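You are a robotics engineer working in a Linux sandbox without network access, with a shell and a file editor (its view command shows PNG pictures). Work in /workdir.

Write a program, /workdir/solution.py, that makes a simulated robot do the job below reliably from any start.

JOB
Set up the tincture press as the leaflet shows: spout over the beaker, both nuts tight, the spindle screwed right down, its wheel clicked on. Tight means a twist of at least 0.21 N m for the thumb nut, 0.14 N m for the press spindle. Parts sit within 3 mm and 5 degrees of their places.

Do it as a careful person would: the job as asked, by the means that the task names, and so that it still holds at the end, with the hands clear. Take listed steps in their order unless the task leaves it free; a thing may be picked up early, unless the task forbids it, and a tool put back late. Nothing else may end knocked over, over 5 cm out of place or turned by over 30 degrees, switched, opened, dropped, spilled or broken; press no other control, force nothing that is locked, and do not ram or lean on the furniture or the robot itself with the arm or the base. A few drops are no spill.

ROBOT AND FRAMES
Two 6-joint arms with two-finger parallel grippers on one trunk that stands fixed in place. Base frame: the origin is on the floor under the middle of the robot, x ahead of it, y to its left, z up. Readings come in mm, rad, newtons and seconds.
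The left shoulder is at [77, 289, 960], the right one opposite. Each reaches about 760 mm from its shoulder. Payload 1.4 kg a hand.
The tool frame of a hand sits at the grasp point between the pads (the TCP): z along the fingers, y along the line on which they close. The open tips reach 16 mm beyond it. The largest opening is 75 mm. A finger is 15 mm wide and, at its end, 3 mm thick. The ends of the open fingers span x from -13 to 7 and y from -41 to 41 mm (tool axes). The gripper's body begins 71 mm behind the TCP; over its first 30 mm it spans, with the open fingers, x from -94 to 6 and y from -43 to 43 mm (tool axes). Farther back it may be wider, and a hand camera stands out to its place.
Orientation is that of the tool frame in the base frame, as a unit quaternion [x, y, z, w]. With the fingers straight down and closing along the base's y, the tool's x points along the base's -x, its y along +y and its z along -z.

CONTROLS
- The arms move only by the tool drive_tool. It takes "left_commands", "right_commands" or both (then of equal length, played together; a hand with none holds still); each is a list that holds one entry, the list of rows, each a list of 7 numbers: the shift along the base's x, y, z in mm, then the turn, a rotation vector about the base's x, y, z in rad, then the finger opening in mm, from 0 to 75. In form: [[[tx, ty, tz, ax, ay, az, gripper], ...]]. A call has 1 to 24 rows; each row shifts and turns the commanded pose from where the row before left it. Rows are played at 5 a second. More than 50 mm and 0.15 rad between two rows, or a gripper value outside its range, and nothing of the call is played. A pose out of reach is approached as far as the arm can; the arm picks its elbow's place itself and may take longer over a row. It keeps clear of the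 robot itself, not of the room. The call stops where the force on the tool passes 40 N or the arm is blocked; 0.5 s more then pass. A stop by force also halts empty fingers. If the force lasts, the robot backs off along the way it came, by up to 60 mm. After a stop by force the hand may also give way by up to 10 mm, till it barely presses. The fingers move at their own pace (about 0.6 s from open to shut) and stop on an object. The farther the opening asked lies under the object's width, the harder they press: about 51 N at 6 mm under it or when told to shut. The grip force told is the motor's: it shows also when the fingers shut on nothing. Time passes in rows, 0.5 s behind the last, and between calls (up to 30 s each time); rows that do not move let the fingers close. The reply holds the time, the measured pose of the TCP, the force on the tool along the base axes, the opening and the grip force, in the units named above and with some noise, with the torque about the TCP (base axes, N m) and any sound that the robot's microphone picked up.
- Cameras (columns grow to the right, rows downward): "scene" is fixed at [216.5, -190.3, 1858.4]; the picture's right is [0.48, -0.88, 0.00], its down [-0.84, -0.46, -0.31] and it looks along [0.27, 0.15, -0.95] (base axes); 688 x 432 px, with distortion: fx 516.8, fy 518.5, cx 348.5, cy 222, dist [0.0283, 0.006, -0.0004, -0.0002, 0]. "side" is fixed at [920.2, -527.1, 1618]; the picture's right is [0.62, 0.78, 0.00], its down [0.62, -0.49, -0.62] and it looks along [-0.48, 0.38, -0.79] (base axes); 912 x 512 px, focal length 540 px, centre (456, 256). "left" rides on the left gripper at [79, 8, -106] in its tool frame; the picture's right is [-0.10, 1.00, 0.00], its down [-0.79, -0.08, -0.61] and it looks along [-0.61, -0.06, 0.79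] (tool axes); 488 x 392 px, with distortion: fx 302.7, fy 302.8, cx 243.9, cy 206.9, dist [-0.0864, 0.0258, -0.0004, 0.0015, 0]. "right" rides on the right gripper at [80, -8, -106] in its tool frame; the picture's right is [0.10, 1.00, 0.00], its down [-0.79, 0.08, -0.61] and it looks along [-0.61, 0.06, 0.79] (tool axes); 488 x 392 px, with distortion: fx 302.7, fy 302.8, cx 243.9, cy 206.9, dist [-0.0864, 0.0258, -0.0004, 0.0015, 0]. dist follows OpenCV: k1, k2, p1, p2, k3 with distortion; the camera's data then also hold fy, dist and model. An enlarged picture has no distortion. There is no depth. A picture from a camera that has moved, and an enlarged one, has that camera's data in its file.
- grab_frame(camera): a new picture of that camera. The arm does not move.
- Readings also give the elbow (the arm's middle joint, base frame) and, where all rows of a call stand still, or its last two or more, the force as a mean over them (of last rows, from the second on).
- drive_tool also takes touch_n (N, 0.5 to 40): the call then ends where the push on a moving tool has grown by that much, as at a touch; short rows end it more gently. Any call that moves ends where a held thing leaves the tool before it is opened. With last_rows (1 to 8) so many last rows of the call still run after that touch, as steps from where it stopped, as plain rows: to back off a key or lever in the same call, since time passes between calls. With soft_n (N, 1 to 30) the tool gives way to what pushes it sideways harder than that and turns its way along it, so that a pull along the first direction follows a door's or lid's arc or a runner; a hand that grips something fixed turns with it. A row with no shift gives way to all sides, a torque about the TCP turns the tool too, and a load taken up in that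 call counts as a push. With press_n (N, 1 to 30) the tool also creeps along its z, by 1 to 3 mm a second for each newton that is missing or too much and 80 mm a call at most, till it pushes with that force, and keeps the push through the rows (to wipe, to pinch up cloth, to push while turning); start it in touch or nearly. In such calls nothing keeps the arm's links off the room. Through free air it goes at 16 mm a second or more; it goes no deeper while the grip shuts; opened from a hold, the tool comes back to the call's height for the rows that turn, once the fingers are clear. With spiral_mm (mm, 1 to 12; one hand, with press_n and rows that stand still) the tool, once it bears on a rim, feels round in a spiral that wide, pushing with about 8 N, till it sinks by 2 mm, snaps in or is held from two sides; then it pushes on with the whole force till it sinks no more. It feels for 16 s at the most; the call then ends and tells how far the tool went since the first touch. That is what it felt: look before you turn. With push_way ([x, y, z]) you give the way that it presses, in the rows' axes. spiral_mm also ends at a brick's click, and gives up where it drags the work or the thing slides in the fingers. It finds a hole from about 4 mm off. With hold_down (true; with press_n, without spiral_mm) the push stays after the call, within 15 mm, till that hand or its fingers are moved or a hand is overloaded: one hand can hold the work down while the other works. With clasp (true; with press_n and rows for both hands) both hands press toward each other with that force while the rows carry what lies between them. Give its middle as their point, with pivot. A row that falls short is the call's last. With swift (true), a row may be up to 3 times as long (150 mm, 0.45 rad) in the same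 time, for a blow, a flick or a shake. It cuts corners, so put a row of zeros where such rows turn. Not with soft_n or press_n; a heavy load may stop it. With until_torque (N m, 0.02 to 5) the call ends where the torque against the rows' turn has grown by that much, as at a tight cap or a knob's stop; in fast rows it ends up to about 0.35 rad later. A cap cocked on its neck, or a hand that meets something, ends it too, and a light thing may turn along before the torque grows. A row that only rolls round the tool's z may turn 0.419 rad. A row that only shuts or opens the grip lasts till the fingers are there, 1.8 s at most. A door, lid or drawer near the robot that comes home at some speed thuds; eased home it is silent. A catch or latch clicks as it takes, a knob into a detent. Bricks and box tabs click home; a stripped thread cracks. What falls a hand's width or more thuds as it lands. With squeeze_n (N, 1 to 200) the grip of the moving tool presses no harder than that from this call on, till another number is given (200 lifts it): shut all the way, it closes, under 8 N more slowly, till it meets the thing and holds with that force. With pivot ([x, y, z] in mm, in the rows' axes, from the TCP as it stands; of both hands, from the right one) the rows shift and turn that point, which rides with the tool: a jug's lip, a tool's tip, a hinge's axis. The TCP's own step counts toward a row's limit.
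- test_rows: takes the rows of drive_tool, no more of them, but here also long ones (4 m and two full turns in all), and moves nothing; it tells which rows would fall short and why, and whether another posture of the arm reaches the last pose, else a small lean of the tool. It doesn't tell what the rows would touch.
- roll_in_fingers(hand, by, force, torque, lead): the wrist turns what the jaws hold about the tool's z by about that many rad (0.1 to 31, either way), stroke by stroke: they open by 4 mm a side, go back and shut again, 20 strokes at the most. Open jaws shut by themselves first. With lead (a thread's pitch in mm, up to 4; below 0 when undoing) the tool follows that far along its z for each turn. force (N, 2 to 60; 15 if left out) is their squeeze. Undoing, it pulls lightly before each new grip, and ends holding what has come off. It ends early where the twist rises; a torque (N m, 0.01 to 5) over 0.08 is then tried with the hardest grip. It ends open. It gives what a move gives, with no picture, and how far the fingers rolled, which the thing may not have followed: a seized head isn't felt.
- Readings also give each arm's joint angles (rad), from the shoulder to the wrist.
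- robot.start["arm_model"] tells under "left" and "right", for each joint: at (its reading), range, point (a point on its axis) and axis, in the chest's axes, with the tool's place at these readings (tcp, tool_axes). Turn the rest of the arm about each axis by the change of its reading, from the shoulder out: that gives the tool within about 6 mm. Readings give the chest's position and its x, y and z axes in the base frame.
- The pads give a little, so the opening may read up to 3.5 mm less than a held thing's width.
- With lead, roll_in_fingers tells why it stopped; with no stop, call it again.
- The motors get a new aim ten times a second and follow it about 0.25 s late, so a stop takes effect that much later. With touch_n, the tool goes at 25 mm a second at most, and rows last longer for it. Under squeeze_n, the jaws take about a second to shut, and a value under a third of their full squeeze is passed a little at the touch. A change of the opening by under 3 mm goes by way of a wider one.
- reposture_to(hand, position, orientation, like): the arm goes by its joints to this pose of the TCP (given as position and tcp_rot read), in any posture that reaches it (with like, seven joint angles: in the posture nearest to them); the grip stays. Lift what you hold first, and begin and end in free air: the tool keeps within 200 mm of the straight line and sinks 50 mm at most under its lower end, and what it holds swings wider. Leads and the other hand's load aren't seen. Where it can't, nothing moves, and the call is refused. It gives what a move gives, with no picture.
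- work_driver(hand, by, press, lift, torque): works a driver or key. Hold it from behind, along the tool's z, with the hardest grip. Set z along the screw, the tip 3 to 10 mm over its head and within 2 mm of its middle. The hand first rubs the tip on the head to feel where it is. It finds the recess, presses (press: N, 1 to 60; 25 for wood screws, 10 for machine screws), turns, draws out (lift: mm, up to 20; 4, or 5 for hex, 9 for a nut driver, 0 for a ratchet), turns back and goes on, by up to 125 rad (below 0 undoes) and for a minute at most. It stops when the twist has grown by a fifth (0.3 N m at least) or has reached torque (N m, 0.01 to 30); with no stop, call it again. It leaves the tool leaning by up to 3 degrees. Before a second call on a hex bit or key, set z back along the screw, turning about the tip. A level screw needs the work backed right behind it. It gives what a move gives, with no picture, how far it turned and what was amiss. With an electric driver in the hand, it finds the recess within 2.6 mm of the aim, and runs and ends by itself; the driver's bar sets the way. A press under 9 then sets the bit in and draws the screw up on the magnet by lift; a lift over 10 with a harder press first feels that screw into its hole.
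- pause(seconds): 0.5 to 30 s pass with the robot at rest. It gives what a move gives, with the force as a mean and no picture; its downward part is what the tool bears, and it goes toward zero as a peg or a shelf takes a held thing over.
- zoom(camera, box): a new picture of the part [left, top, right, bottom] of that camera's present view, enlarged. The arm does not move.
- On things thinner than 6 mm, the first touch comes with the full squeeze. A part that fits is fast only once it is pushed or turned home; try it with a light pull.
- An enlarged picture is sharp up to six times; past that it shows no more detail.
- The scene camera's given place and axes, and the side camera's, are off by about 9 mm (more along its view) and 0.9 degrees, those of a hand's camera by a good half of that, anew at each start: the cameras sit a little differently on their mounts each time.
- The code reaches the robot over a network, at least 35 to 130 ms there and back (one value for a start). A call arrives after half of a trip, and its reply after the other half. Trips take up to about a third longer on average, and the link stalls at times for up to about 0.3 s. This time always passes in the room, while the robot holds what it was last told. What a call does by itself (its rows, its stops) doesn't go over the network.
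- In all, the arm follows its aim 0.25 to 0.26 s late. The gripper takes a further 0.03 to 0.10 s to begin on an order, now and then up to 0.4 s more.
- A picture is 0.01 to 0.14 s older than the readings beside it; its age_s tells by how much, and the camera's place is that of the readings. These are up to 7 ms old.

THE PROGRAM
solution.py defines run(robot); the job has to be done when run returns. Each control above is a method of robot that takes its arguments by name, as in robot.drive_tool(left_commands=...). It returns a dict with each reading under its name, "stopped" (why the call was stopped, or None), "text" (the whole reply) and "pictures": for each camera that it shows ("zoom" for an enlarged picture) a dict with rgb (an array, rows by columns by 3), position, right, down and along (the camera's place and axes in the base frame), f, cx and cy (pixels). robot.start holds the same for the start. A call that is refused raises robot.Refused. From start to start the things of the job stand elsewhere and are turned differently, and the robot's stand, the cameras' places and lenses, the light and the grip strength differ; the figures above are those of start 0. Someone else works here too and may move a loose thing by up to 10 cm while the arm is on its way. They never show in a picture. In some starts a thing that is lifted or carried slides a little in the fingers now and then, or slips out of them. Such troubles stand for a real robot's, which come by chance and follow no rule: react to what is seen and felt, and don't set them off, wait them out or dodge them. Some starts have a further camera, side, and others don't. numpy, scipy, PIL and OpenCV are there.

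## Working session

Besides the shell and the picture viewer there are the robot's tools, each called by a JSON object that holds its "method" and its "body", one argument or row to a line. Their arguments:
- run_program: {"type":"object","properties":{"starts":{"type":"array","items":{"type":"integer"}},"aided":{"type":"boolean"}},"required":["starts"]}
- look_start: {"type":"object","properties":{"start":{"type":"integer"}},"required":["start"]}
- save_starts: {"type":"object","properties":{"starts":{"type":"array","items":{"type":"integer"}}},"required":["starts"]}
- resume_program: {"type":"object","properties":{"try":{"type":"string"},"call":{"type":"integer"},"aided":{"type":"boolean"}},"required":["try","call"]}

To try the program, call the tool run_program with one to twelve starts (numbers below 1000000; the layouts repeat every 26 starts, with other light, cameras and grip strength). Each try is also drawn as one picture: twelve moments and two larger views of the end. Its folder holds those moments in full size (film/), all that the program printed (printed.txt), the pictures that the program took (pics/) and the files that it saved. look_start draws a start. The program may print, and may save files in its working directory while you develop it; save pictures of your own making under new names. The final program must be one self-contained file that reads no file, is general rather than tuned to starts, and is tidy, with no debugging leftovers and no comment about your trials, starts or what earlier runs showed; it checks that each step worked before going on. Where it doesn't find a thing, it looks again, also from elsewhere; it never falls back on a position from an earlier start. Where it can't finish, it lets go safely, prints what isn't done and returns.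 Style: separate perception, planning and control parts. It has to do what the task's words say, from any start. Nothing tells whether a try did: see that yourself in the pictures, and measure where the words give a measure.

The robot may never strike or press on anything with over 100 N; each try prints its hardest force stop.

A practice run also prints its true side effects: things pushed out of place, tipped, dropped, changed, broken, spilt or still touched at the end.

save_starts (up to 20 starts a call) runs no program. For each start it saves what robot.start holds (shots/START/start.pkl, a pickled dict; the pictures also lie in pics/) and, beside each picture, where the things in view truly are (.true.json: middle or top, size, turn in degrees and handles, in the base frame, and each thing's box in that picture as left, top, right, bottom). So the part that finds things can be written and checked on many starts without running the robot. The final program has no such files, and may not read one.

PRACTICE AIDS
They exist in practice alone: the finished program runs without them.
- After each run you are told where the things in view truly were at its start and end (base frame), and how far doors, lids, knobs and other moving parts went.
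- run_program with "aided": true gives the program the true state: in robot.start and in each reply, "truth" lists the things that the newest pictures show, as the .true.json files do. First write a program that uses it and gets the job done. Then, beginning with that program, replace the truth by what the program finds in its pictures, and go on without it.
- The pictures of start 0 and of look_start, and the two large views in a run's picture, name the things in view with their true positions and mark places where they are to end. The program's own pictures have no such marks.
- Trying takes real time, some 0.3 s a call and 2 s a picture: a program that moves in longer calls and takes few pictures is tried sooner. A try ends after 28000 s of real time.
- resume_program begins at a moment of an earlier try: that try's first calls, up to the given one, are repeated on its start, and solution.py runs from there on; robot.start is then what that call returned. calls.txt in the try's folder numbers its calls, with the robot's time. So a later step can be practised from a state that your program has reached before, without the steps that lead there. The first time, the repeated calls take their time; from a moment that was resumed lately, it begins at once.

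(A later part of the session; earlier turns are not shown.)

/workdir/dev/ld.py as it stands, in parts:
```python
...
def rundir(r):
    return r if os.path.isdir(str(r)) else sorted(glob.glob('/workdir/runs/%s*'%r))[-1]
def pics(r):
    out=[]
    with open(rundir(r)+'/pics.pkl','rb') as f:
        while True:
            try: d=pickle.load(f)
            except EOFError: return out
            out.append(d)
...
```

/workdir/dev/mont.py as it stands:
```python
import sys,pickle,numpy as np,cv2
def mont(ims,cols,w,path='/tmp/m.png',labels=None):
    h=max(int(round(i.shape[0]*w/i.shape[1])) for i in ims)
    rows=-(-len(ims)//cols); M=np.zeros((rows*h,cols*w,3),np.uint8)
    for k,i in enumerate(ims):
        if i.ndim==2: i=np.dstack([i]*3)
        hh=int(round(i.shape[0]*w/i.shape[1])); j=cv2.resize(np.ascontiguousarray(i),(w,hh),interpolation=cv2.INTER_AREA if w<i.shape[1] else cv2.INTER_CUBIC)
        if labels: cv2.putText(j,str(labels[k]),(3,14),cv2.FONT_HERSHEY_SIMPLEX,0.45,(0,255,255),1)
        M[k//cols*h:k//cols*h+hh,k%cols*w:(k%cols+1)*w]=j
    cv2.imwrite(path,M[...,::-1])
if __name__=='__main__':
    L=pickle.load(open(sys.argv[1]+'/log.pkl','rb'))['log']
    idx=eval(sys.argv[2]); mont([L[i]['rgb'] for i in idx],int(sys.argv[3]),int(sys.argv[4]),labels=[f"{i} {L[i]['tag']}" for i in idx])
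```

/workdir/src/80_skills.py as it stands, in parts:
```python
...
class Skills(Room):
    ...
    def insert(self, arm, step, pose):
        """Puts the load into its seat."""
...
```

View /tmp/m.png

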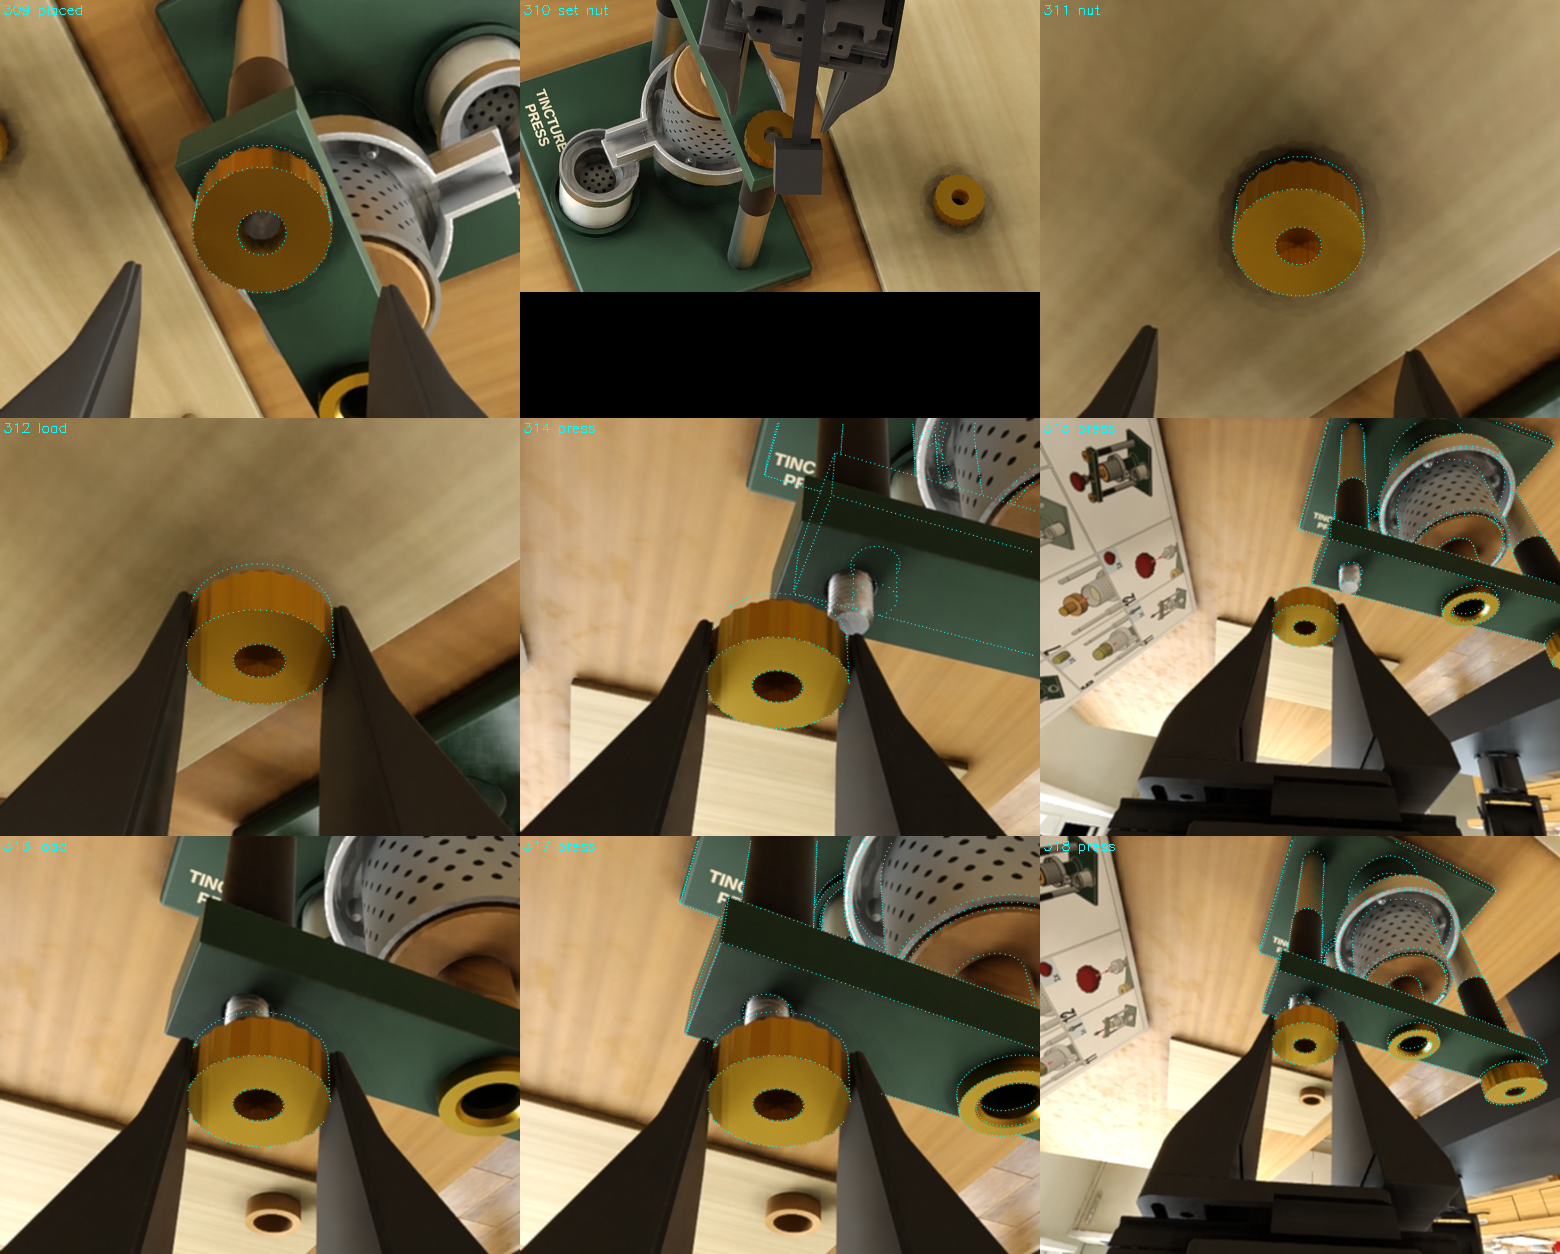

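```bash
cd /workdir; cat src/10_geom.py
```

```text
# ======================================================================================
# Geometry
# ======================================================================================

TABLE = 740.0
BOARD_TOP = TABLE + 8.0
UP = np.array([0.0, 0.0, 1.0])
norm, inverse = np.linalg.norm, np.linalg.inv


def shift(x=0.0, y=0.0, z=0.0):
    """Translation; the arguments may be arrays."""
    x, y, z = np.broadcast_arrays(x, y, z)
    pose = np.zeros(x.shape + (4, 4)) + np.eye(4)
    pose[..., 0, 3], pose[..., 1, 3], pose[..., 2, 3] = x, y, z
    return pose


def spin(axis, angle):
    """Rotation about 'x', 'y' or 'z'; the angle may be an array."""
    i, j = {'x': (1, 2), 'y': (2, 0), 'z': (0, 1)}[axis]
    pose = np.zeros(np.shape(angle) + (4, 4)) + np.eye(4)
    pose[..., i, i] = pose[..., j, j] = np.cos(angle)
    pose[..., j, i] = np.sin(angle)
    pose[..., i, j] = -np.sin(angle)
    return pose


def motion(vector):
    """Pose from a rotation vector and a shift."""
    pose = shift(*vector[3:])
    pose[:3, :3] = Rotation.from_rotvec(vector[:3]).as_matrix()
    return pose


def as_vector(pose):
    return np.concatenate([Rotation.from_matrix(pose[..., :3, :3]).as_rotvec(), pose[..., :3, 3]], -1)


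def apply(pose, points):
    """Points (n, 3) under one pose or under an array of poses."""
    return np.asarray(points, float) @ np.swapaxes(pose[..., :3, :3], -1, -2) + pose[..., None, :3, 3]


def box_corners(low, high):
    return np.array(list(itertools.product(*zip(low, high))), float)


def place(pose, point=(0.0, 0.0, 0.0)):
    return pose[..., :3, :3] @ np.asarray(point, float) + pose[..., :3, 3]


def heading(pose):
    return np.arctan2(pose[..., 1, 0], pose[..., 0, 0])


def lean(pose):
    """Angle between the z axis of a pose and the vertical."""
    return np.arccos(np.clip(pose[..., 2, 2], -1, 1))


def wrap(angle):
    return (angle + np.pi) % (2 * np.pi) - np.pi


def turned_about(point, rotation_vector):
    return shift(*point) @ motion(np.r_[rotation_vector, 0, 0, 0]) @ shift(*-np.asarray(point))


def between(first, last, count):
    """Poses on the straight way from first (left out) to last."""
    step = as_vector(inverse(first) @ last)
    return np.array([first @ motion(step * k / count) for k in range(1, count + 1)])


def lathe(*profile, at=(0.0, 0.0)):
    """A turned body, given by the corners (radius, height) of its section, anticlockwise."""
    return np.array(profile, float), np.array(at, float)


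def ring(x, y, radius, z, step):
    """Points on a level circle, and its directions there."""
    a = np.linspace(0, 2 * np.pi, max(10, int(2 * np.pi * radius / step)), endpoint=False)
    return np.c_[x + radius * np.cos(a), y + radius * np.sin(a), z + 0 * a], np.c_[-np.sin(a), np.cos(a), 0 * a]


class Shape:
    """A rigid body of turned pieces, boxes and further edges (wires), with its origin in the middle of its foot."""

    def __init__(self, lathes=(), boxes=(), wires=()):
        self.boxes = np.array(boxes, float).reshape(-1, 2, 3)
        self.lines = [pair for wire in wires for pair in zip(np.array(wire, float), np.array(wire[1:], float))]
        for box, k, i, j in itertools.product(self.boxes, range(3), range(2), range(2)):
            line = box.copy()
            line[:, k - 1], line[:, k - 2] = box[i, k - 1], box[j, k - 2]
            self.lines.append(line)
        circles, self.bends, flanks, tubes = [], [], [], []
        for profile, at in lathes:
            pairs = list(zip(profile, np.roll(profile, -1, 0)))
            normals = [np.array([b[1] - a[1], a[0] - b[0]]) / norm(b - a) for a, b in pairs]
            for (r, z), before, after in zip(profile, np.roll(normals, 1, 0), normals):
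                if r > 0 and before @ after > 0.9:
                    self.bends.append(((*at, r, z), np.array([before, after])))
                elif r > 0:
                    circles.append((*at, r, z))
            flanks += [(*at, *a, *b) for a, b in pairs if b[1] > a[1] and min(a[0], b[0]) > 0]
            levels = np.unique(profile[:, 1])
            for low, high in zip(levels, levels[1:]):
                walls = [(a, b) for a, b in pairs if min(a[1], b[1]) <= low and max(a[1], b[1]) >= high]
                slices = 1 + int(max(abs(a[0] - b[0]) for a, b in walls) / 3)
                cuts = np.linspace(low, high, slices + 1)
                for z0, z1 in zip(cuts, cuts[1:]):
                    radii = np.sort([[a[0] + (b[0] - a[0]) * (z - a[1]) / (b[1] - a[1]) for a, b in walls]
                                     for z in (z0, z1)])
                    inner, outer = radii[:, 0].max(), radii[:, -1].min()
                    tubes.append((*at, min(inner, outer - 0.7), outer, z0, z1))
        self.circles, self.flanks = np.reshape(circles, (-1, 4)), np.reshape(flanks, (-1, 6))
        self.tubes = np.reshape(tubes, (-1, 6))
        self.samples = {}
        points = np.vstack([self.creases(3.0)[0]] + [ring(*circle, 3.0)[0] for circle, _ in self.bends])
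        self.skin = points
        self.middle = (points.min(0) + points.max(0)) / 2
        self.radius = norm(points - self.middle, axis=1).max()
        self.height = points[:, 2].max()
        self.spread = norm(points[:, :2], axis=1).max()
        self.symmetric = not self.lines and not self.circles[:, :2].any()

    def creases(self, step):
        """Points on the sharp edges, and the directions of the edges there."""
        if step not in self.samples:
            rings = [ring(*circle, step) for circle in self.circles]
            points, tangents = [entry[0] for entry in rings], [entry[1] for entry in rings]
            for first, last in self.lines:
                count = max(1, int(norm(last - first) / step))
                points.append(first + (np.arange(count)[:, None] + 0.5) / count * (last - first))
                tangents.append(np.tile((last - first) / norm(last - first), (count, 1)))
            self.samples[step] = np.vstack(points), np.vstack(tangents)
        return self.samples[step]

    def outline(self, eye, step):
        """The creases together with the silhouettes of the turned pieces as seen from eye."""
        points, tangents = ([part] for part in self.creases(step))
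        for circle, normals in self.bends:
            round_points, along = ring(*circle, step)
            view = eye - round_points
            facing = np.c_[(view * np.cross(along, UP)).sum(1), view[:, 2]] @ normals.T
            points.append(round_points[facing.prod(1) < 0])
            tangents.append(along[facing.prod(1) < 0])
        for x, y, r0, z0, r1, z1 in self.flanks:
            cosine = (r0 + (r1 - r0) * (eye[2] - z0) / (z1 - z0)) / (np.hypot(eye[0] - x, eye[1] - y) + 1e-9)
            count = int(np.hypot(r1 - r0, z1 - z0) / step)
            if abs(cosine) < 1 and count:
                for a in np.arctan2(eye[1] - y, eye[0] - x) + np.arccos(cosine) * np.array([1, -1]):
                    out = np.array([np.cos(a), np.sin(a), 0])
                    way = (r1 - r0) * out + (z1 - z0) * UP
                    points.append([x, y, z0] + r0 * out + (np.arange(count)[:, None] + 0.5) / count * way)
                    tangents.append(np.tile(way / norm(way), (count, 1)))
        return np.vstack(points), np.vstack(tangents)

    def hides(self, points, eye, skin=0.15):
        """Which of the points have a piece of the body between them and the eye."""
        ray = (eye - points)[:, None] + 1e-9
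        start = points[:, None]
        hidden = np.zeros(len(points), bool)
        if len(self.tubes):
            inner, outer, low, high = self.tubes[:, 2:].T
            ends = np.stack([(low + skin - start[..., 2]), (high - skin - start[..., 2])]) / ray[..., 2]
            near, far = np.maximum(ends.min(0), 0), np.minimum(ends.max(0), 1)
            off = start[..., :2] - self.tubes[:, :2]
            a, b, c = (ray[..., :2] ** 2).sum(-1), (off * ray[..., :2]).sum(-1), (off ** 2).sum(-1)
            least, first, last = (c + t * (2 * b + t * a) for t in (np.clip(-b / a, near, far), near, far))
            beyond_bore = (inner == 0) | (np.maximum(first, last) > (inner + skin) ** 2)
            hidden |= ((near < far) & (least < (outer - skin) ** 2) & beyond_bore).any(1)
        if len(self.boxes):
            ends = np.stack([self.boxes[:, 0] + skin - start, self.boxes[:, 1] - skin - start]) / ray
            hidden |= (np.maximum(ends.min(0).max(-1), 0) < np.minimum(ends.max(0).min(-1), 1)).any(1)
        return hidden

    def distance(self, points):
        """Signed distance of the points from the body."""
        least = np.full(len(points), np.inf)
        for x, y, inner, outer, low, high in self.tubes:
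            r = np.hypot(points[:, 0] - x, points[:, 1] - y)
            across = np.maximum(r - outer, inner - r) if inner else r - outer
            along = np.maximum(points[:, 2] - high, low - points[:, 2])
            outside = np.hypot(np.maximum(across, 0), np.maximum(along, 0))
            least = np.minimum(least, outside + np.minimum(np.maximum(across, along), 0))
        for low, high in self.boxes:
            gap = np.maximum(points - high, low - points)
            least = np.minimum(least, norm(np.maximum(gap, 0), axis=1) + np.minimum(gap.max(1), 0))
        return least


class Easel(Shape):
    """A sheet that leans back over a foot plate; the room under it counts as filled."""

    def __init__(self, width, depth, height, top):
        x, y = width / 2, depth / 2
        super().__init__(wires=[[(-x, -y, 3), (x, -y, 3), (x, top, height), (-x, top, height), (-x, -y, 3)]])
        self.hull = Shape(boxes=[((-x, -y, 0), (x, y, height))])
        self.foot, self.normal = np.array([0, -y, 5]), np.array([0, -height, top + y]) / np.hypot(height, top + y)
        self.middle, self.radius = self.hull.middle, self.hull.radius

    def distance(self, points):
        return np.maximum(self.hull.distance(points), (points - self.foot) @ self.normal)


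POST_X, POST_Y, POST_TOP, SHOULDER = 66.3, 31.3, 189.0, 103.8
RING_Y, PLATE, BEAKER_SEAT, PAN_SEAT = -39.3, 11.8, 14.0, 70.0
POST = (0, PLATE), (9, PLATE), (9, SHOULDER), (4.9, SHOULDER), (4.9, POST_TOP), (0, POST_TOP)
BAR_SEAT, BAR_TOP, BUSH_TOP = 161.8, 15.8, 21.0

SHAPES = {
    'base': Shape([lathe(*POST, at=(POST_X, POST_Y)), lathe(*POST, at=(-POST_X, POST_Y)),
                   lathe((0, PLATE), (30, PLATE), (21.9, 23), (21.9, 60.5), (30, 69.3), (30, 74.9), (24.9, 74.9),
                         (24.9, PAN_SEAT), (0, PAN_SEAT), at=(0, POST_Y)),
                   lathe((23.3, PLATE), (26.9, PLATE), (26.9, 17.5), (23.3, 17.5), at=(0, RING_Y))],
                  [((-88, -69, 0), (88, 69, PLATE))]),
    'beaker': Shape([lathe((0, 0), (22, 0), (22, 42), (19.4, 42), (19.4, 3.6), (0, 3.6))]),
    'strainer': Shape([lathe((0, 0), (13, 0), (16, 6), (16, 14.6), (23.5, 14.6), (23.5, 23), (22.15, 23),
                             (22.15, 16), (14.7, 16), (14.7, 7), (9.5, 1.5), (0, 1.5))]),
    'pan': Shape([lathe((0, 0), (24, 0), (24, 5.5), (42, 5.5), (42, 23), (40.5, 23), (40.5, 10), (0, 10))],
                 [((7, -66.6, 7), (9.3, -41, 22.2)), ((-9.3, -66.6, 7), (-7, -41, 22.2))]),
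    'basket': Shape([lathe((26.7, 0), (29, 0), (29, 56), (26.7, 56))]),
    'pouch': Shape([lathe((0, 0), (17, 0), (22.1, 2.4), (24.1, 8.5), (24.1, 35.5), (22.1, 41.6), (17, 44), (0, 44))]),
    'ram': Shape([lathe((0, 0), (25.5, 0), (25.5, 12.6), (10.8, 12.6), (10.8, 34), (0, 34))]),
    'sleeve': Shape([lathe((6.2, 0), (9.9, 0), (9.9, 58), (6.2, 58))]),
    'bar': Shape([lathe((8.6, BAR_TOP), (13, BAR_TOP), (13, BUSH_TOP), (8.6, BUSH_TOP))]
                 + [lathe((5.7, 0), (5.71, 0), (5.7, BAR_TOP), at=(x, 0)) for x in (-POST_X, POST_X)],
                 [((-82, -15, 0), (82, 15, BAR_TOP))]),
    'nut': Shape([lathe((5.2, 0), (9, 0), (9, 4), (14.8, 4), (14.8, 16), (5.2, 16))]),
    'spindle': Shape([lathe((0, 0), (6.5, 0), (6.5, 44.7), (13.7, 44.7), (13.7, 56.8), (5.9, 56.8), (5.9, 67),
                            (0, 67))]),
    'wheel': Shape([lathe((0, 0), (12, 0), (12, 12.4), (27.5, 12.4), (27.5, 19.4), (26, 24), (0, 24))]),
    'board': Shape(boxes=[((-125, -160, 0), (125, 160, 8))]),
    'leaflet': Easel(420, 193, 265, 56),
    'ring': Shape([lathe((16.6, 0), (24, 0), (24, 17), (16.6, 17))]),
    'block': Shape([lathe((7.6, 23.9), (7.61, 23.9), (7.6, 24))], [((-20, -20, 0), (20, 20, 24))]),
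    'pin': Shape([lathe((0, 0), (4.5, 0), (4.5, 14), (0, 14))]),
    'trunk': Shape([lathe((0, 860), (35, 860), (35, 1800), (0, 1800), at=(-60, 0))],
                   [((-100, -415, 790), (162, 415, 858))]),
    'finger': Shape(wires=[[(5.8, 0, 15.1), (5.8, 2.7, 15.1), (5.8, 5.2, 1.1), (6, 7.4, -12), (6.2, 12.6, -24.9),
                            (6, 18.6, -38.9)],
                           [(-5.1, 0, 15.1), (-12.8, 0, 7.1), (-23.2, 0.3, -4.9), (-38, 1.4, -20.9), (-49, 2, -35)]]),
}


class Thing:
    """A body in the room, as far as it is known."""

    def __init__(self, kind, pose):
        self.kind, self.pose = kind, pose

    @property
    def shape(self):
        return SHAPES[self.kind]

    @property
    def middle(self):
        return place(self.pose, self.shape.middle)


# The leans, in degrees, in which a part can rest on a level face.
RESTS = {'beaker': (0, 90, 180), 'strainer': (0, 47, 180), 'pan': (0, 180), 'basket': (0, 90), 'pouch': (0, 90),
         'ram': (0, 124.5, 180), 'sleeve': (0, 90), 'bar': (0,), 'nut': (0, 90, 180), 'spindle': (0, 81),
         'wheel': (0, 38.5, 90, 180)}


REVERSIBLE = 'basket', 'pouch', 'sleeve'


def levelled(part):
    """The part's pose, tipped about its middle into the nearest of its rests."""
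    tip = min((np.radians(RESTS[part.kind]) - lean(part.pose)), key=abs)
    axis = np.cross(UP, part.pose[:3, 2]) + 1e-12
    pose = turned_about(part.middle, tip * axis / norm(axis)) @ part.pose
    if part.shape.symmetric and abs(pose[2, 2]) < 0.9:
        pose = pose @ spin('z', np.arctan2(-pose[2, 1], -pose[2, 0]))
    return pose


def upright(part):
    return lean(part.pose) < 0.6


def reversed_part(part):
    """The part turned end for end."""
    return Thing(part.kind, part.pose @ shift(z=part.shape.height) @ spin('y', np.pi))


def resting_poses(kind, angle, turns):
    """Poses, one for each turn about the vertical, of a part that leans by angle on the plane z = 0."""
    poses = turns @ spin('y', angle) @ shift(*-SHAPES[kind].middle)
    return shift(z=-apply(poses[0], SHAPES[kind].skin)[:, 2].min()) @ poses


def yaws(count, whole=2 * np.pi):
    return spin('z', np.arange(count) * whole / count)


def ground(points, things):
    """Height of the table, a board or the base's plate under each point."""
    height = np.full(points.shape[:-1], TABLE)
    for thing in things:
        if thing.kind in ('board', 'base'):
            corner = thing.shape.boxes[0, 1]
            inside = (corner[:2] - abs(apply(inverse(thing.pose), points)[..., :2])).min(-1)
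            height = np.maximum(height, TABLE + corner[2] * np.clip(inside / 2 + 0.5, 0, 1))
    return height


def rest(part, things, tipping=True):
    """The pose in which the part comes to rest where it is; over an edge it tips as long as that lowers it."""
    pose = levelled(part)
    points = apply(pose, part.shape.skin) - part.middle
    if not tipping:
        return shift(z=ground(part.middle[None], things)[0] - part.middle[2] - points[:, 2].min()) @ pose
    points = points[points[:, 2] < points[:, 2].min() + 20]
    ways, tips = np.arange(24) * np.pi / 12, np.radians(np.arange(0, 36, 2))
    turns = spin('z', ways)[:, None] @ spin('y', tips) @ spin('z', -ways)[:, None]
    tipped = apply(turns, points) + part.middle
    rises = (ground(tipped, things) - tipped[..., 2]).max(-1)
    falling = np.cumprod(rises < np.minimum.accumulate(rises, 1) + 0.6, 1) > 0
    best = np.unravel_index(np.where(falling, rises + 2 * tips, np.inf).argmin(), rises.shape)
    return shift(*part.middle + rises[best] * UP) @ turns[best] @ shift(*-part.middle) @ pose


FINGERTIP = 16.0
FINGER_BACK = (-72, -57, -52, -39, -17, 8, 16), (-96, -96, -75, -50, -30, -10, -3)
FINGER_THICKNESS = (-44, -26, -11, 1, 16), (25, 14, 8, 5, 3)


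def finger_balls():
    """Balls (x, y, z, radius) that fill the finger on the +y side of the shut hand."""
    balls, z = [], FINGERTIP - 2
    while z > -72:
        r = max(2.0, np.interp(z, *FINGER_THICKNESS) / 2)
        back = np.interp(z, *FINGER_BACK)
        balls += [(x, r, z, r) for x in np.linspace(back + r, 7 - r, 1 + int((7 - back) / (1.7 * r)))]
        z -= 1.7 * r
    return np.array(balls)


FINGER = finger_balls()
PALM = np.array([(x, y, -81, 11) for x in np.linspace(-85, -3, 6) for y in np.linspace(-34, 34, 5)]
                + [(-44, 0, z, 31) for z in (-105, -130)] + [(x, 0, -122, 12) for x in range(-10, 70, 15)]
                + [(85, 0, -120, 26), (-44, 0, -185, 56)], float)


def hand_balls(opening):
    finger = FINGER + [0, opening / 2, 0, 0]
    return np.vstack([finger, finger * [1, -1, 1, 1], PALM])


def ball_corners(centres, radii):
    """Points whose hull holds the balls."""
    ways = np.array([way for way in itertools.product((-1, 0, 1), repeat=3) if any(way)])
    ways = 1.1 * ways / norm(ways, axis=1, keepdims=True)
    return (np.array(centres)[:, None] + np.reshape(radii, (-1, 1, 1)) * ways).reshape(-1, 3)


def behind_fingers(points, eye, opening):
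    """Which of the points a finger hides from the eye, all in tool axes."""
    hidden = np.zeros(len(points), bool)
    for side, depth in itertools.product((-1, 1), (0.3, 3.5, 8, 14)):
        t = (side * (opening / 2 + depth) - points[:, 1]) / (eye[1] - points[:, 1] + 1e-9)
        x, _, z = (points + t[:, None] * (eye - points)).T
        hidden |= ((t > 0) & (t < 1) & (z < FINGERTIP + 2) & (x < 9) & (x > np.interp(z, *FINGER_BACK) - 2)
                   & (depth < np.interp(z, *FINGER_THICKNESS) + 2))
    return hidden
```

```bash
cd /workdir; cat src/20_vision.py
```

```text
# ======================================================================================
# Perception: pictures and outline fitting
# ======================================================================================

DIRECTIONS = 8


def given_camera_pose(data):
    u, _, vt = np.linalg.svd(np.c_[data['right'], data['down'], data['along']])
    pose = shift(*data['position'])
    pose[:3, :3] = u @ vt
    return pose


class Picture:
    """An undistorted picture with the pose of its camera; a hand's picture also knows the fingers."""

    def __init__(self, rgb, focal, centre, pose, mount=None, opening=0.0):
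        self.rgb, self.focal, self.centre, self.pose = rgb, focal, np.array(centre) - 0.5, pose
        self.mount, self.opening = mount, opening
        self.size = np.array(rgb.shape[1::-1])
        self.blank = np.zeros(rgb.shape[:2], bool)

    @cached_property
    def halved(self):
        half = Picture(cv2.resize(self.rgb, None, fx=0.5, fy=0.5, interpolation=cv2.INTER_AREA), self.focal / 2,
                       (self.centre + 0.5) / 2, self.pose, self.mount, self.opening)
        half.blank = self.blank[::2, ::2][:half.size[1], :half.size[0]]
        return half

    def move_camera(self, move):
        self.pose = self.halved.pose = move @ self.pose

    def blank_out(self, points):
        """Leaves the hull of the points out of account."""
        if ((points - self.eye) @ self.pose[:3, 2]).min() > 20:
            hull = cv2.convexHull(self.pixels(points).clip(-1e4, 1e4).astype(np.int32))
            self.blank = cv2.fillConvexPoly(self.blank.astype(np.uint8), hull, 1) > 0

    def sees(self, thing):
        """Whether nearly all of the thing lies in the picture and outside its blanks."""
        pixels = self.pixels(apply(thing.pose, thing.shape.skin))
        x, y = pixels[self.shows(pixels)].astype(int).T
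        return (~self.blank[y, x]).sum() > 0.85 * len(pixels)

    @property
    def eye(self):
        return self.pose[:3, 3]

    def pixels(self, points):
        local = (points - self.eye) @ self.pose[:3, :3]
        return local[..., :2] / np.maximum(local[..., 2:], 1.0) * self.focal + self.centre

    def shows(self, pixels, border=4):
        return ((pixels > border) & (pixels < self.size - 1 - border)).all(-1)

    def on_level(self, pixels, height):
        """Where the rays through the pixels meet a level plane."""
        flat = (np.asarray(pixels, float) - self.centre) / self.focal
        rays = np.concatenate([flat, np.ones_like(flat[..., :1])], -1) @ self.pose[:3, :3].T
        return self.eye + rays * (height - self.eye[2]) / rays[..., 2:]

    def scale(self, point):
        """Pixels for each mm at a point."""
        return self.focal / max((point - self.eye) @ self.pose[:3, 2], 30.0)

    @cached_property
    def gradients(self):
        """Products (xx, xy, yy) of the colour gradients, in units of a just noticeable edge."""
        image = cv2.GaussianBlur(self.rgb.astype(np.float32), (0, 0), 0.8)
        gx, gy = cv2.Sobel(image, -1, 1, 0, scale=1 / 8), cv2.Sobel(image, -1, 0, 1, scale=1 / 8)
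        level = cv2.GaussianBlur(image.mean(2), (0, 0), 6) + 8
        products = np.dstack([(gx * gx).sum(2), (gx * gy).sum(2), (gy * gy).sum(2)]) / level[..., None]
        products[self.blank] = 0
        grain = np.median((products[::4, ::4, 0] + products[::4, ::4, 2])[~self.blank[::4, ::4]])
        return products / np.float32(0.12 + 4 * grain)

    @cached_property
    def edge_maps(self):
        """For each direction of the normal, how well each pixel lies on such an edge (0 to 1)."""
        xx, xy, yy = cv2.split(self.gradients)
        maps = []
        for angle in np.arange(DIRECTIONS) * np.pi / DIRECTIONS:
            c, s = np.float32(np.cos(angle)), np.float32(np.sin(angle))
            across = c * c * xx + 2 * c * s * xy + s * s * yy
            maps.append(cv2.GaussianBlur(across / (across + 1.5) * (across / (xx + yy + 1e-4)) ** 3, (0, 0), 1.2))
        return maps

    def nearest_edges(self, pixels, normals, width):
        """For each point, the distance along its normal to the best edge nearby, and that edge's weight."""
        steps = np.arange(-int(2.5 * width) - 2, int(2.5 * width) + 3, dtype=np.float32)
        where = (pixels[:, None] + steps[:, None] * normals[:, None]).astype(np.float32)
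        xx, xy, yy = cv2.split(cv2.remap(self.gradients, where[..., 0], where[..., 1], cv2.INTER_LINEAR))
        c, s = normals[:, :1], normals[:, 1:]
        across = np.maximum(c * c * xx + 2 * c * s * xy + s * s * yy, 0)
        strength = np.sqrt(across)
        before, here, after = strength[:, :-2], strength[:, 1:-1], strength[:, 2:]
        peak = (here >= before) & (here > after)
        offset = steps[1:-1] + peak * 0.5 * (before - after) / np.minimum(before - 2 * here + after, -1e-6)
        quality = (across / (across + 1) * (across / (xx + yy + 1e-4)) ** 3)[:, 1:-1]
        weight = peak * quality * np.exp(-0.5 * (offset / width) ** 2)
        best = np.arange(len(pixels)), weight.argmax(1)
        return offset[best], weight[best]


def visible_edges(picture, things, hiders=(), spacing=5.0):
    """Points and directions of those edges of the things that the picture can show."""
    points, tangents = [], []
    for thing in things:
        step = 1.5 ** round(np.log(spacing / picture.scale(thing.middle)) / np.log(1.5))
        p, t = thing.shape.outline(place(inverse(thing.pose), picture.eye), step)
        points.append(apply(thing.pose, p))
        tangents.append(t @ thing.pose[:3, :3].T)
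    points, tangents = np.vstack(points), np.vstack(tangents)
    seen = picture.shows(picture.pixels(points))
    for thing in (*things, *hiders):
        back = inverse(thing.pose)
        seen[seen] = ~thing.shape.hides(apply(back, points[seen]), place(back, picture.eye))
    if picture.mount is not None:
        to_tool = picture.mount @ inverse(picture.pose)
        seen &= ~behind_fingers(apply(to_tool, points), picture.mount[:3, 3], picture.opening)
    return points[seen], tangents[seen]


def edge_normals(picture, points, tangents):
    pixels = picture.pixels(points)
    along = picture.pixels(points + 0.1 * tangents) - pixels
    return pixels, along[:, ::-1] * [1, -1] / (norm(along, axis=1, keepdims=True) + 1e-12)


def moved(things, move):
    return [Thing(thing.kind, move @ thing.pose) for thing in things]


def fit(pictures, things, frame, doubt, hiders=(), widths=(6, 4, 2.5, 1.5, 1.2)):
    """The rigid motion that lays the things' edges on those of the pictures, and how well they lie (0 to 1).

    things may also hold a list for each picture. doubt holds the expected size of the three turns
    and three shifts, in the axes of frame.
    """
    prior = np.diag(1 / np.array(doubt, float) ** 2)
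    groups = things if isinstance(things[0], list) else [things] * len(pictures)
    change, to_frame, score = np.eye(4), inverse(frame), 0.0
    for width in widths:
        start = frame @ change @ to_frame
        edges = [(picture, *visible_edges(picture, moved(group, start), hiders))
                 for picture, group in zip(pictures, groups)]
        edges = [entry for entry in edges if len(entry[1]) >= 8]
        if not edges:
            return np.eye(4), 0.0
        for _ in range(3):
            since = frame @ change @ to_frame @ inverse(start)
            matrix, vector, weights = prior.copy(), -prior @ as_vector(change), []
            for picture, points, tangents in edges:
                points = apply(since, points)
                pixels, normals = edge_normals(picture, points, tangents @ since[:3, :3].T)
                offset, weight = picture.nearest_edges(pixels, normals, width)
                slope = np.c_[normals * picture.focal, -((pixels - picture.centre) * normals).sum(1)]
                slope /= ((points - picture.eye) @ picture.pose[:3, 2])[:, None]
                slope = slope @ (to_frame @ picture.pose)[:3, :3].T
                jacobian = np.c_[np.cross(apply(to_frame, points), slope), slope]
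                trust = weight / (2 * width) ** 2
                matrix += jacobian.T @ (jacobian * trust[:, None])
                vector += jacobian.T @ (trust * offset)
                weights.append(weight)
            change = motion(np.linalg.solve(matrix, vector)) @ change
            score = float(np.concatenate(weights).mean())
    return frame @ change @ to_frame, score


def slide_search(picture, things, reach, hiders=(), level=True):
    """The shift (level, or across the view), up to reach mm, under which the edges match best, and that match."""
    points, tangents = visible_edges(picture, things, hiders)
    if len(points) < 8:
        return np.eye(4), 0.0
    middle = points.mean(0)
    span = int(reach * picture.scale(middle)) + 1
    pixels, normals = edge_normals(picture, points, tangents)
    pixels = np.round(pixels).astype(int)
    turns = np.round(np.arctan2(normals[:, 1], normals[:, 0]) / np.pi * DIRECTIONS).astype(int) % DIRECTIONS
    low, high = pixels.min(0) - span, pixels.max(0) + span + 1
    start, stop = np.maximum(low, 0), np.minimum(high, picture.size)
    window = np.zeros((DIRECTIONS, *(high - low)[::-1]), np.float32)
    for k, edge_map in enumerate(picture.edge_maps):
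        window[k, start[1] - low[1]:stop[1] - low[1], start[0] - low[0]:stop[0] - low[0]] = \
            edge_map[start[1]:stop[1], start[0]:stop[0]]
    total = np.zeros((2 * span + 1, 2 * span + 1), np.float32)
    for (x, y), k in zip(pixels - low - span, turns):
        total += window[k, y:y + 2 * span + 1, x:x + 2 * span + 1]
    y, x = np.unravel_index(total.argmax(), total.shape)
    if level:
        offset = picture.on_level(picture.pixels(middle) + [x - span, y - span], middle[2]) - middle
    else:
        offset = picture.pose[:3, :2] @ [x - span, y - span] / picture.scale(middle)
    return shift(*offset), float(total.max()) / len(points)


def refine(picture, thing, doubt=(0.005, 0.005, 0.1, 5, 5, 2), hiders=(), widths=(4, 2.5, 1.5, 1.2)):
    """(score, thing) after fitting it to the picture."""
    move, score = fit([picture], [thing], shift(*thing.middle), doubt, hiders, widths)
    return score, Thing(thing.kind, move @ thing.pose)


def slid(picture, thing, reach, hiders=()):
    """(score, thing) after the level shift that matches best."""
    move, score = slide_search(picture, [thing], reach, hiders)
    return score, Thing(thing.kind, move @ thing.pose)


def best_of(found):
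    return max(found, key=lambda entry: entry[0])


def locate(picture, part, things, reach):
    """(score, thing) of a loose part within reach of its supposed place among the things."""
    hiders = [thing for thing in things if thing.kind != 'board' and norm(thing.middle - part.middle) < 300]
    part = slid(picture, part, reach, hiders)[1]
    if not part.shape.symmetric or abs(part.pose[2, 2]) < 0.7:
        turns = np.radians(np.arange(-16, 17, 4) if part.kind in ('bar', *REVERSIBLE) else np.arange(0, 360, 4))
        middle = place(part.pose) if part.kind == 'pan' else part.middle
        part = best_of(slid(picture, Thing(part.kind, turned_about(middle, turn * UP) @ part.pose), 6, hiders)
                       for turn in turns)[1]
    guesses = [rest(part, things, tipping=False)]
    if part.kind == 'nut' and abs(part.pose[2, 2]) > 0.7:
        guesses.append(rest(reversed_part(part), things, tipping=False))
    for x, y in ((0, 0), (5, 0), (-5, 0), (0, 5), (0, -5), (9, 0), (-9, 0), (0, 9), (0, -9)):
        pose = rest(Thing(part.kind, shift(x, y) @ part.pose), things)
        if all(norm(as_vector(inverse(other) @ pose) / [0.1, 0.1, 0.1, 99, 99, 4]) > 1 for other in guesses):
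            guesses.append(pose)
    found = []
    for pose in guesses:
        thing = slid(picture, Thing(part.kind, pose), 12, hiders)[1]
        score, thing = refine(picture, thing, (0.04, 0.04, 0.1, 4, 4, 2), hiders, (6, 4, 2.5, 1.5, 1.2))
        seen, whole = (len(visible_edges(picture, [thing], others)[0]) for others in (hiders, ()))
        unrest = norm(as_vector(inverse(thing.pose) @ rest(thing, things)) / [0.3, 0.3, 99, 99, 99, 8])
        unlikely = 0.04 * min(unrest, 1) + 0.07 * (thing.pose[2, 2] < -0.7)
        found.append((score * np.sqrt(seen / max(whole, 1)) - unlikely, thing))
    return best_of(found)


def locate_placed(picture, part, hiders, reach=8):
    """(score, thing) of a part that sits on the press, perhaps somewhat askew."""
    slide = slide_search(picture, [part], reach, hiders, level=False)[0]
    found = [refine(picture, Thing(part.kind, move @ part.pose), (0.04, 0.04, 0.06, 1.5, 1.5, 2.5), hiders,
                    (6, 4, 2.5, 1.5, 1.2)) for move in (np.eye(4), slide)]
    return found[found[1][0] > found[0][0] + 0.03]


def locate_held(picture, part, tool, hiders=(), loose=False):
    """Pose of a part between the fingers, and how well it fits; a loose one may have swung far round the pads."""
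    pads = tool @ shift(z=8)
    best = part.pose, 0.0
    for swing in (None, 0.0) + ((-0.2, 0.2, -0.45, 0.45) if loose else ()):
        guess = pads @ spin('y', swing or 0.0) @ inverse(pads) @ part.pose
        if swing is not None:
            guess = slide_search(picture, [Thing(part.kind, guess)], 7, hiders, level=False)[0] @ guess
        move, score = fit([picture], [Thing(part.kind, guess)], pads, (0.03, 0.06, 0.03, 2, 1.5, 2), hiders)
        if score > best[1] + (0.08 if swing else 0.01):
            best = move @ guess, score
    return best


def measure_mount(pictures, openings):
    """The camera's true pose in the tool frame from pictures of its fingers (posed in tool axes), and the match."""
    mount, mirror = pictures[0].pose, np.diag([1.0, -1.0, 1.0, 1.0])
    fingers = [[Thing('finger', side @ shift(y=opening / 2)) for side in (np.eye(4), mirror)] for opening in openings]
    move, score = fit(pictures, fingers, mount, [0.007] * 3 + [3, 3, 8], widths=(25, 18, 12, 8, 5, 3, 2, 1.5))
    return inverse(move) @ mount, score
```

```bash
cd /workdir; python3 - <<'E'
import sys; sys.path.insert(0,'dev')
from ld import *
for r in ('024_start1','024_start13','024_start52'):
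    L=pics('/workdir/runs/'+r); ns=[d['n'] for d in L]
    print(r,len(L),[i for i in range(1,len(L)) if ns[i]<ns[i-1]],rundir(r))
E
ls -la runs/024_start1 | head -30
```

```text
024_start1 429 [] /workdir/runs/024_start13
024_start13 347 [] /workdir/runs/024_start13
024_start52 177 [] /workdir/runs/024_start52
total 115076
drwxr-xr-x  4 agent agent      4096 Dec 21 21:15 .
drwxr-xr-x 41 agent agent      4096 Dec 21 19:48 ..
-rw-r--r--  1 agent agent     34355 Jan  1  1970 calls.txt
-rw-r--r--  1 agent agent     11097 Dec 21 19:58 ck_154.pkl
-rw-r--r--  1 agent agent     11099 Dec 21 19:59 ck_178.pkl
-rw-r--r--  1 agent agent     11101 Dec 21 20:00 ck_207.pkl
-rw-r--r--  1 agent agent     11103 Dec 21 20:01 ck_241.pkl
-rw-r--r--  1 agent agent     11105 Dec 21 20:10 ck_499.pkl
-rw-r--r--  1 agent agent     11114 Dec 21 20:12 ck_541.pkl
-rw-r--r--  1 agent agent     11116 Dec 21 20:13 ck_569.pkl
-rw-r--r--  1 agent agent     11118 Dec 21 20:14 ck_600.pkl
-rw-r--r--  1 agent agent     11085 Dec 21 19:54 ck_68.pkl
-rw-r--r--  1 agent agent     11120 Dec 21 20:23 ck_725.pkl
-rw-r--r--  1 agent agent     11122 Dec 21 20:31 ck_851.pkl
-rw-r--r--  1 agent agent     11095 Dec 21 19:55 ck_93.pkl
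-rw-r--r--  1 agent agent     11124 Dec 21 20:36 ck_957.pkl
drwxr-xr-x  2 agent agent      4096 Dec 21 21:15 film
-rw-r--r--  1 agent agent   1572571 Jan  1  1970 film.png
-rw-r--r--  1 agent agent     67153 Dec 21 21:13 log.txt
drwxr-xr-x  2 agent agent     65536 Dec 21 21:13 pics
-rw-r--r--  1 agent agent 112317413 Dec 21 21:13 pics.pkl
-rw-r--r--  1 agent agent        80 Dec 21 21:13 printed.txt
-rw-r--r--  1 agent agent    136857 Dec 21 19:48 solution.py
-rw-r--r--  1 agent agent   3442214 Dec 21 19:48 start.pkl
```

```bash
cd /workdir; sed -i "s#return r if os.path.isdir(str(r)) else sorted#return r if os.path.isdir(str(r)) else '/workdir/runs/%s'%r if os.path.isdir('/workdir/runs/%s'%r) else sorted#" dev/ld.py; python3 dev/ld.py 024_start1 "309,310,311,312,314,315,316,317,318" 3 520 raw
```

```text
(no output)
```

View /tmp/m.png

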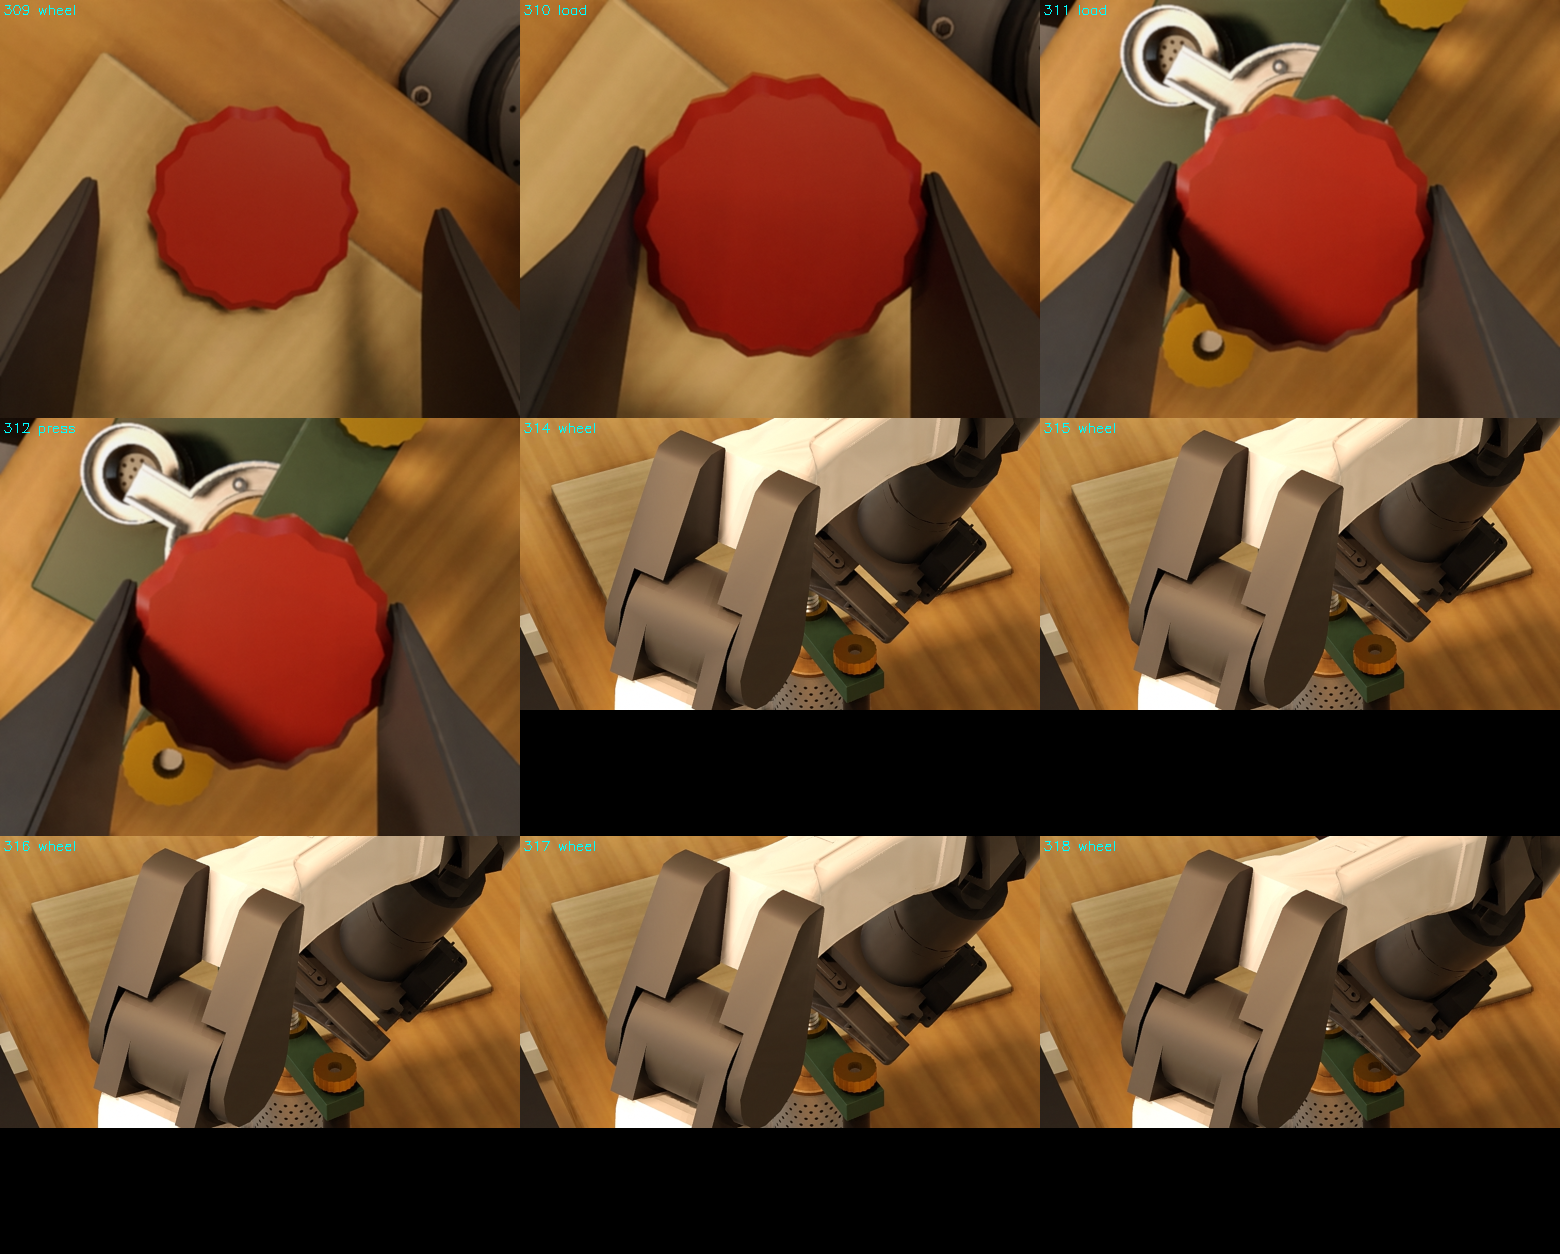

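```bash
cd /workdir; python3 dev/ld.py 024_start1 "286,287,291,297,304,307" 3 560 raw; ls runs/010_start0 pics | head -40
```

```text
pics:

runs/010_start0:
calls.txt
film
film.png
log.pkl
pics
printed.txt
solution.py
```

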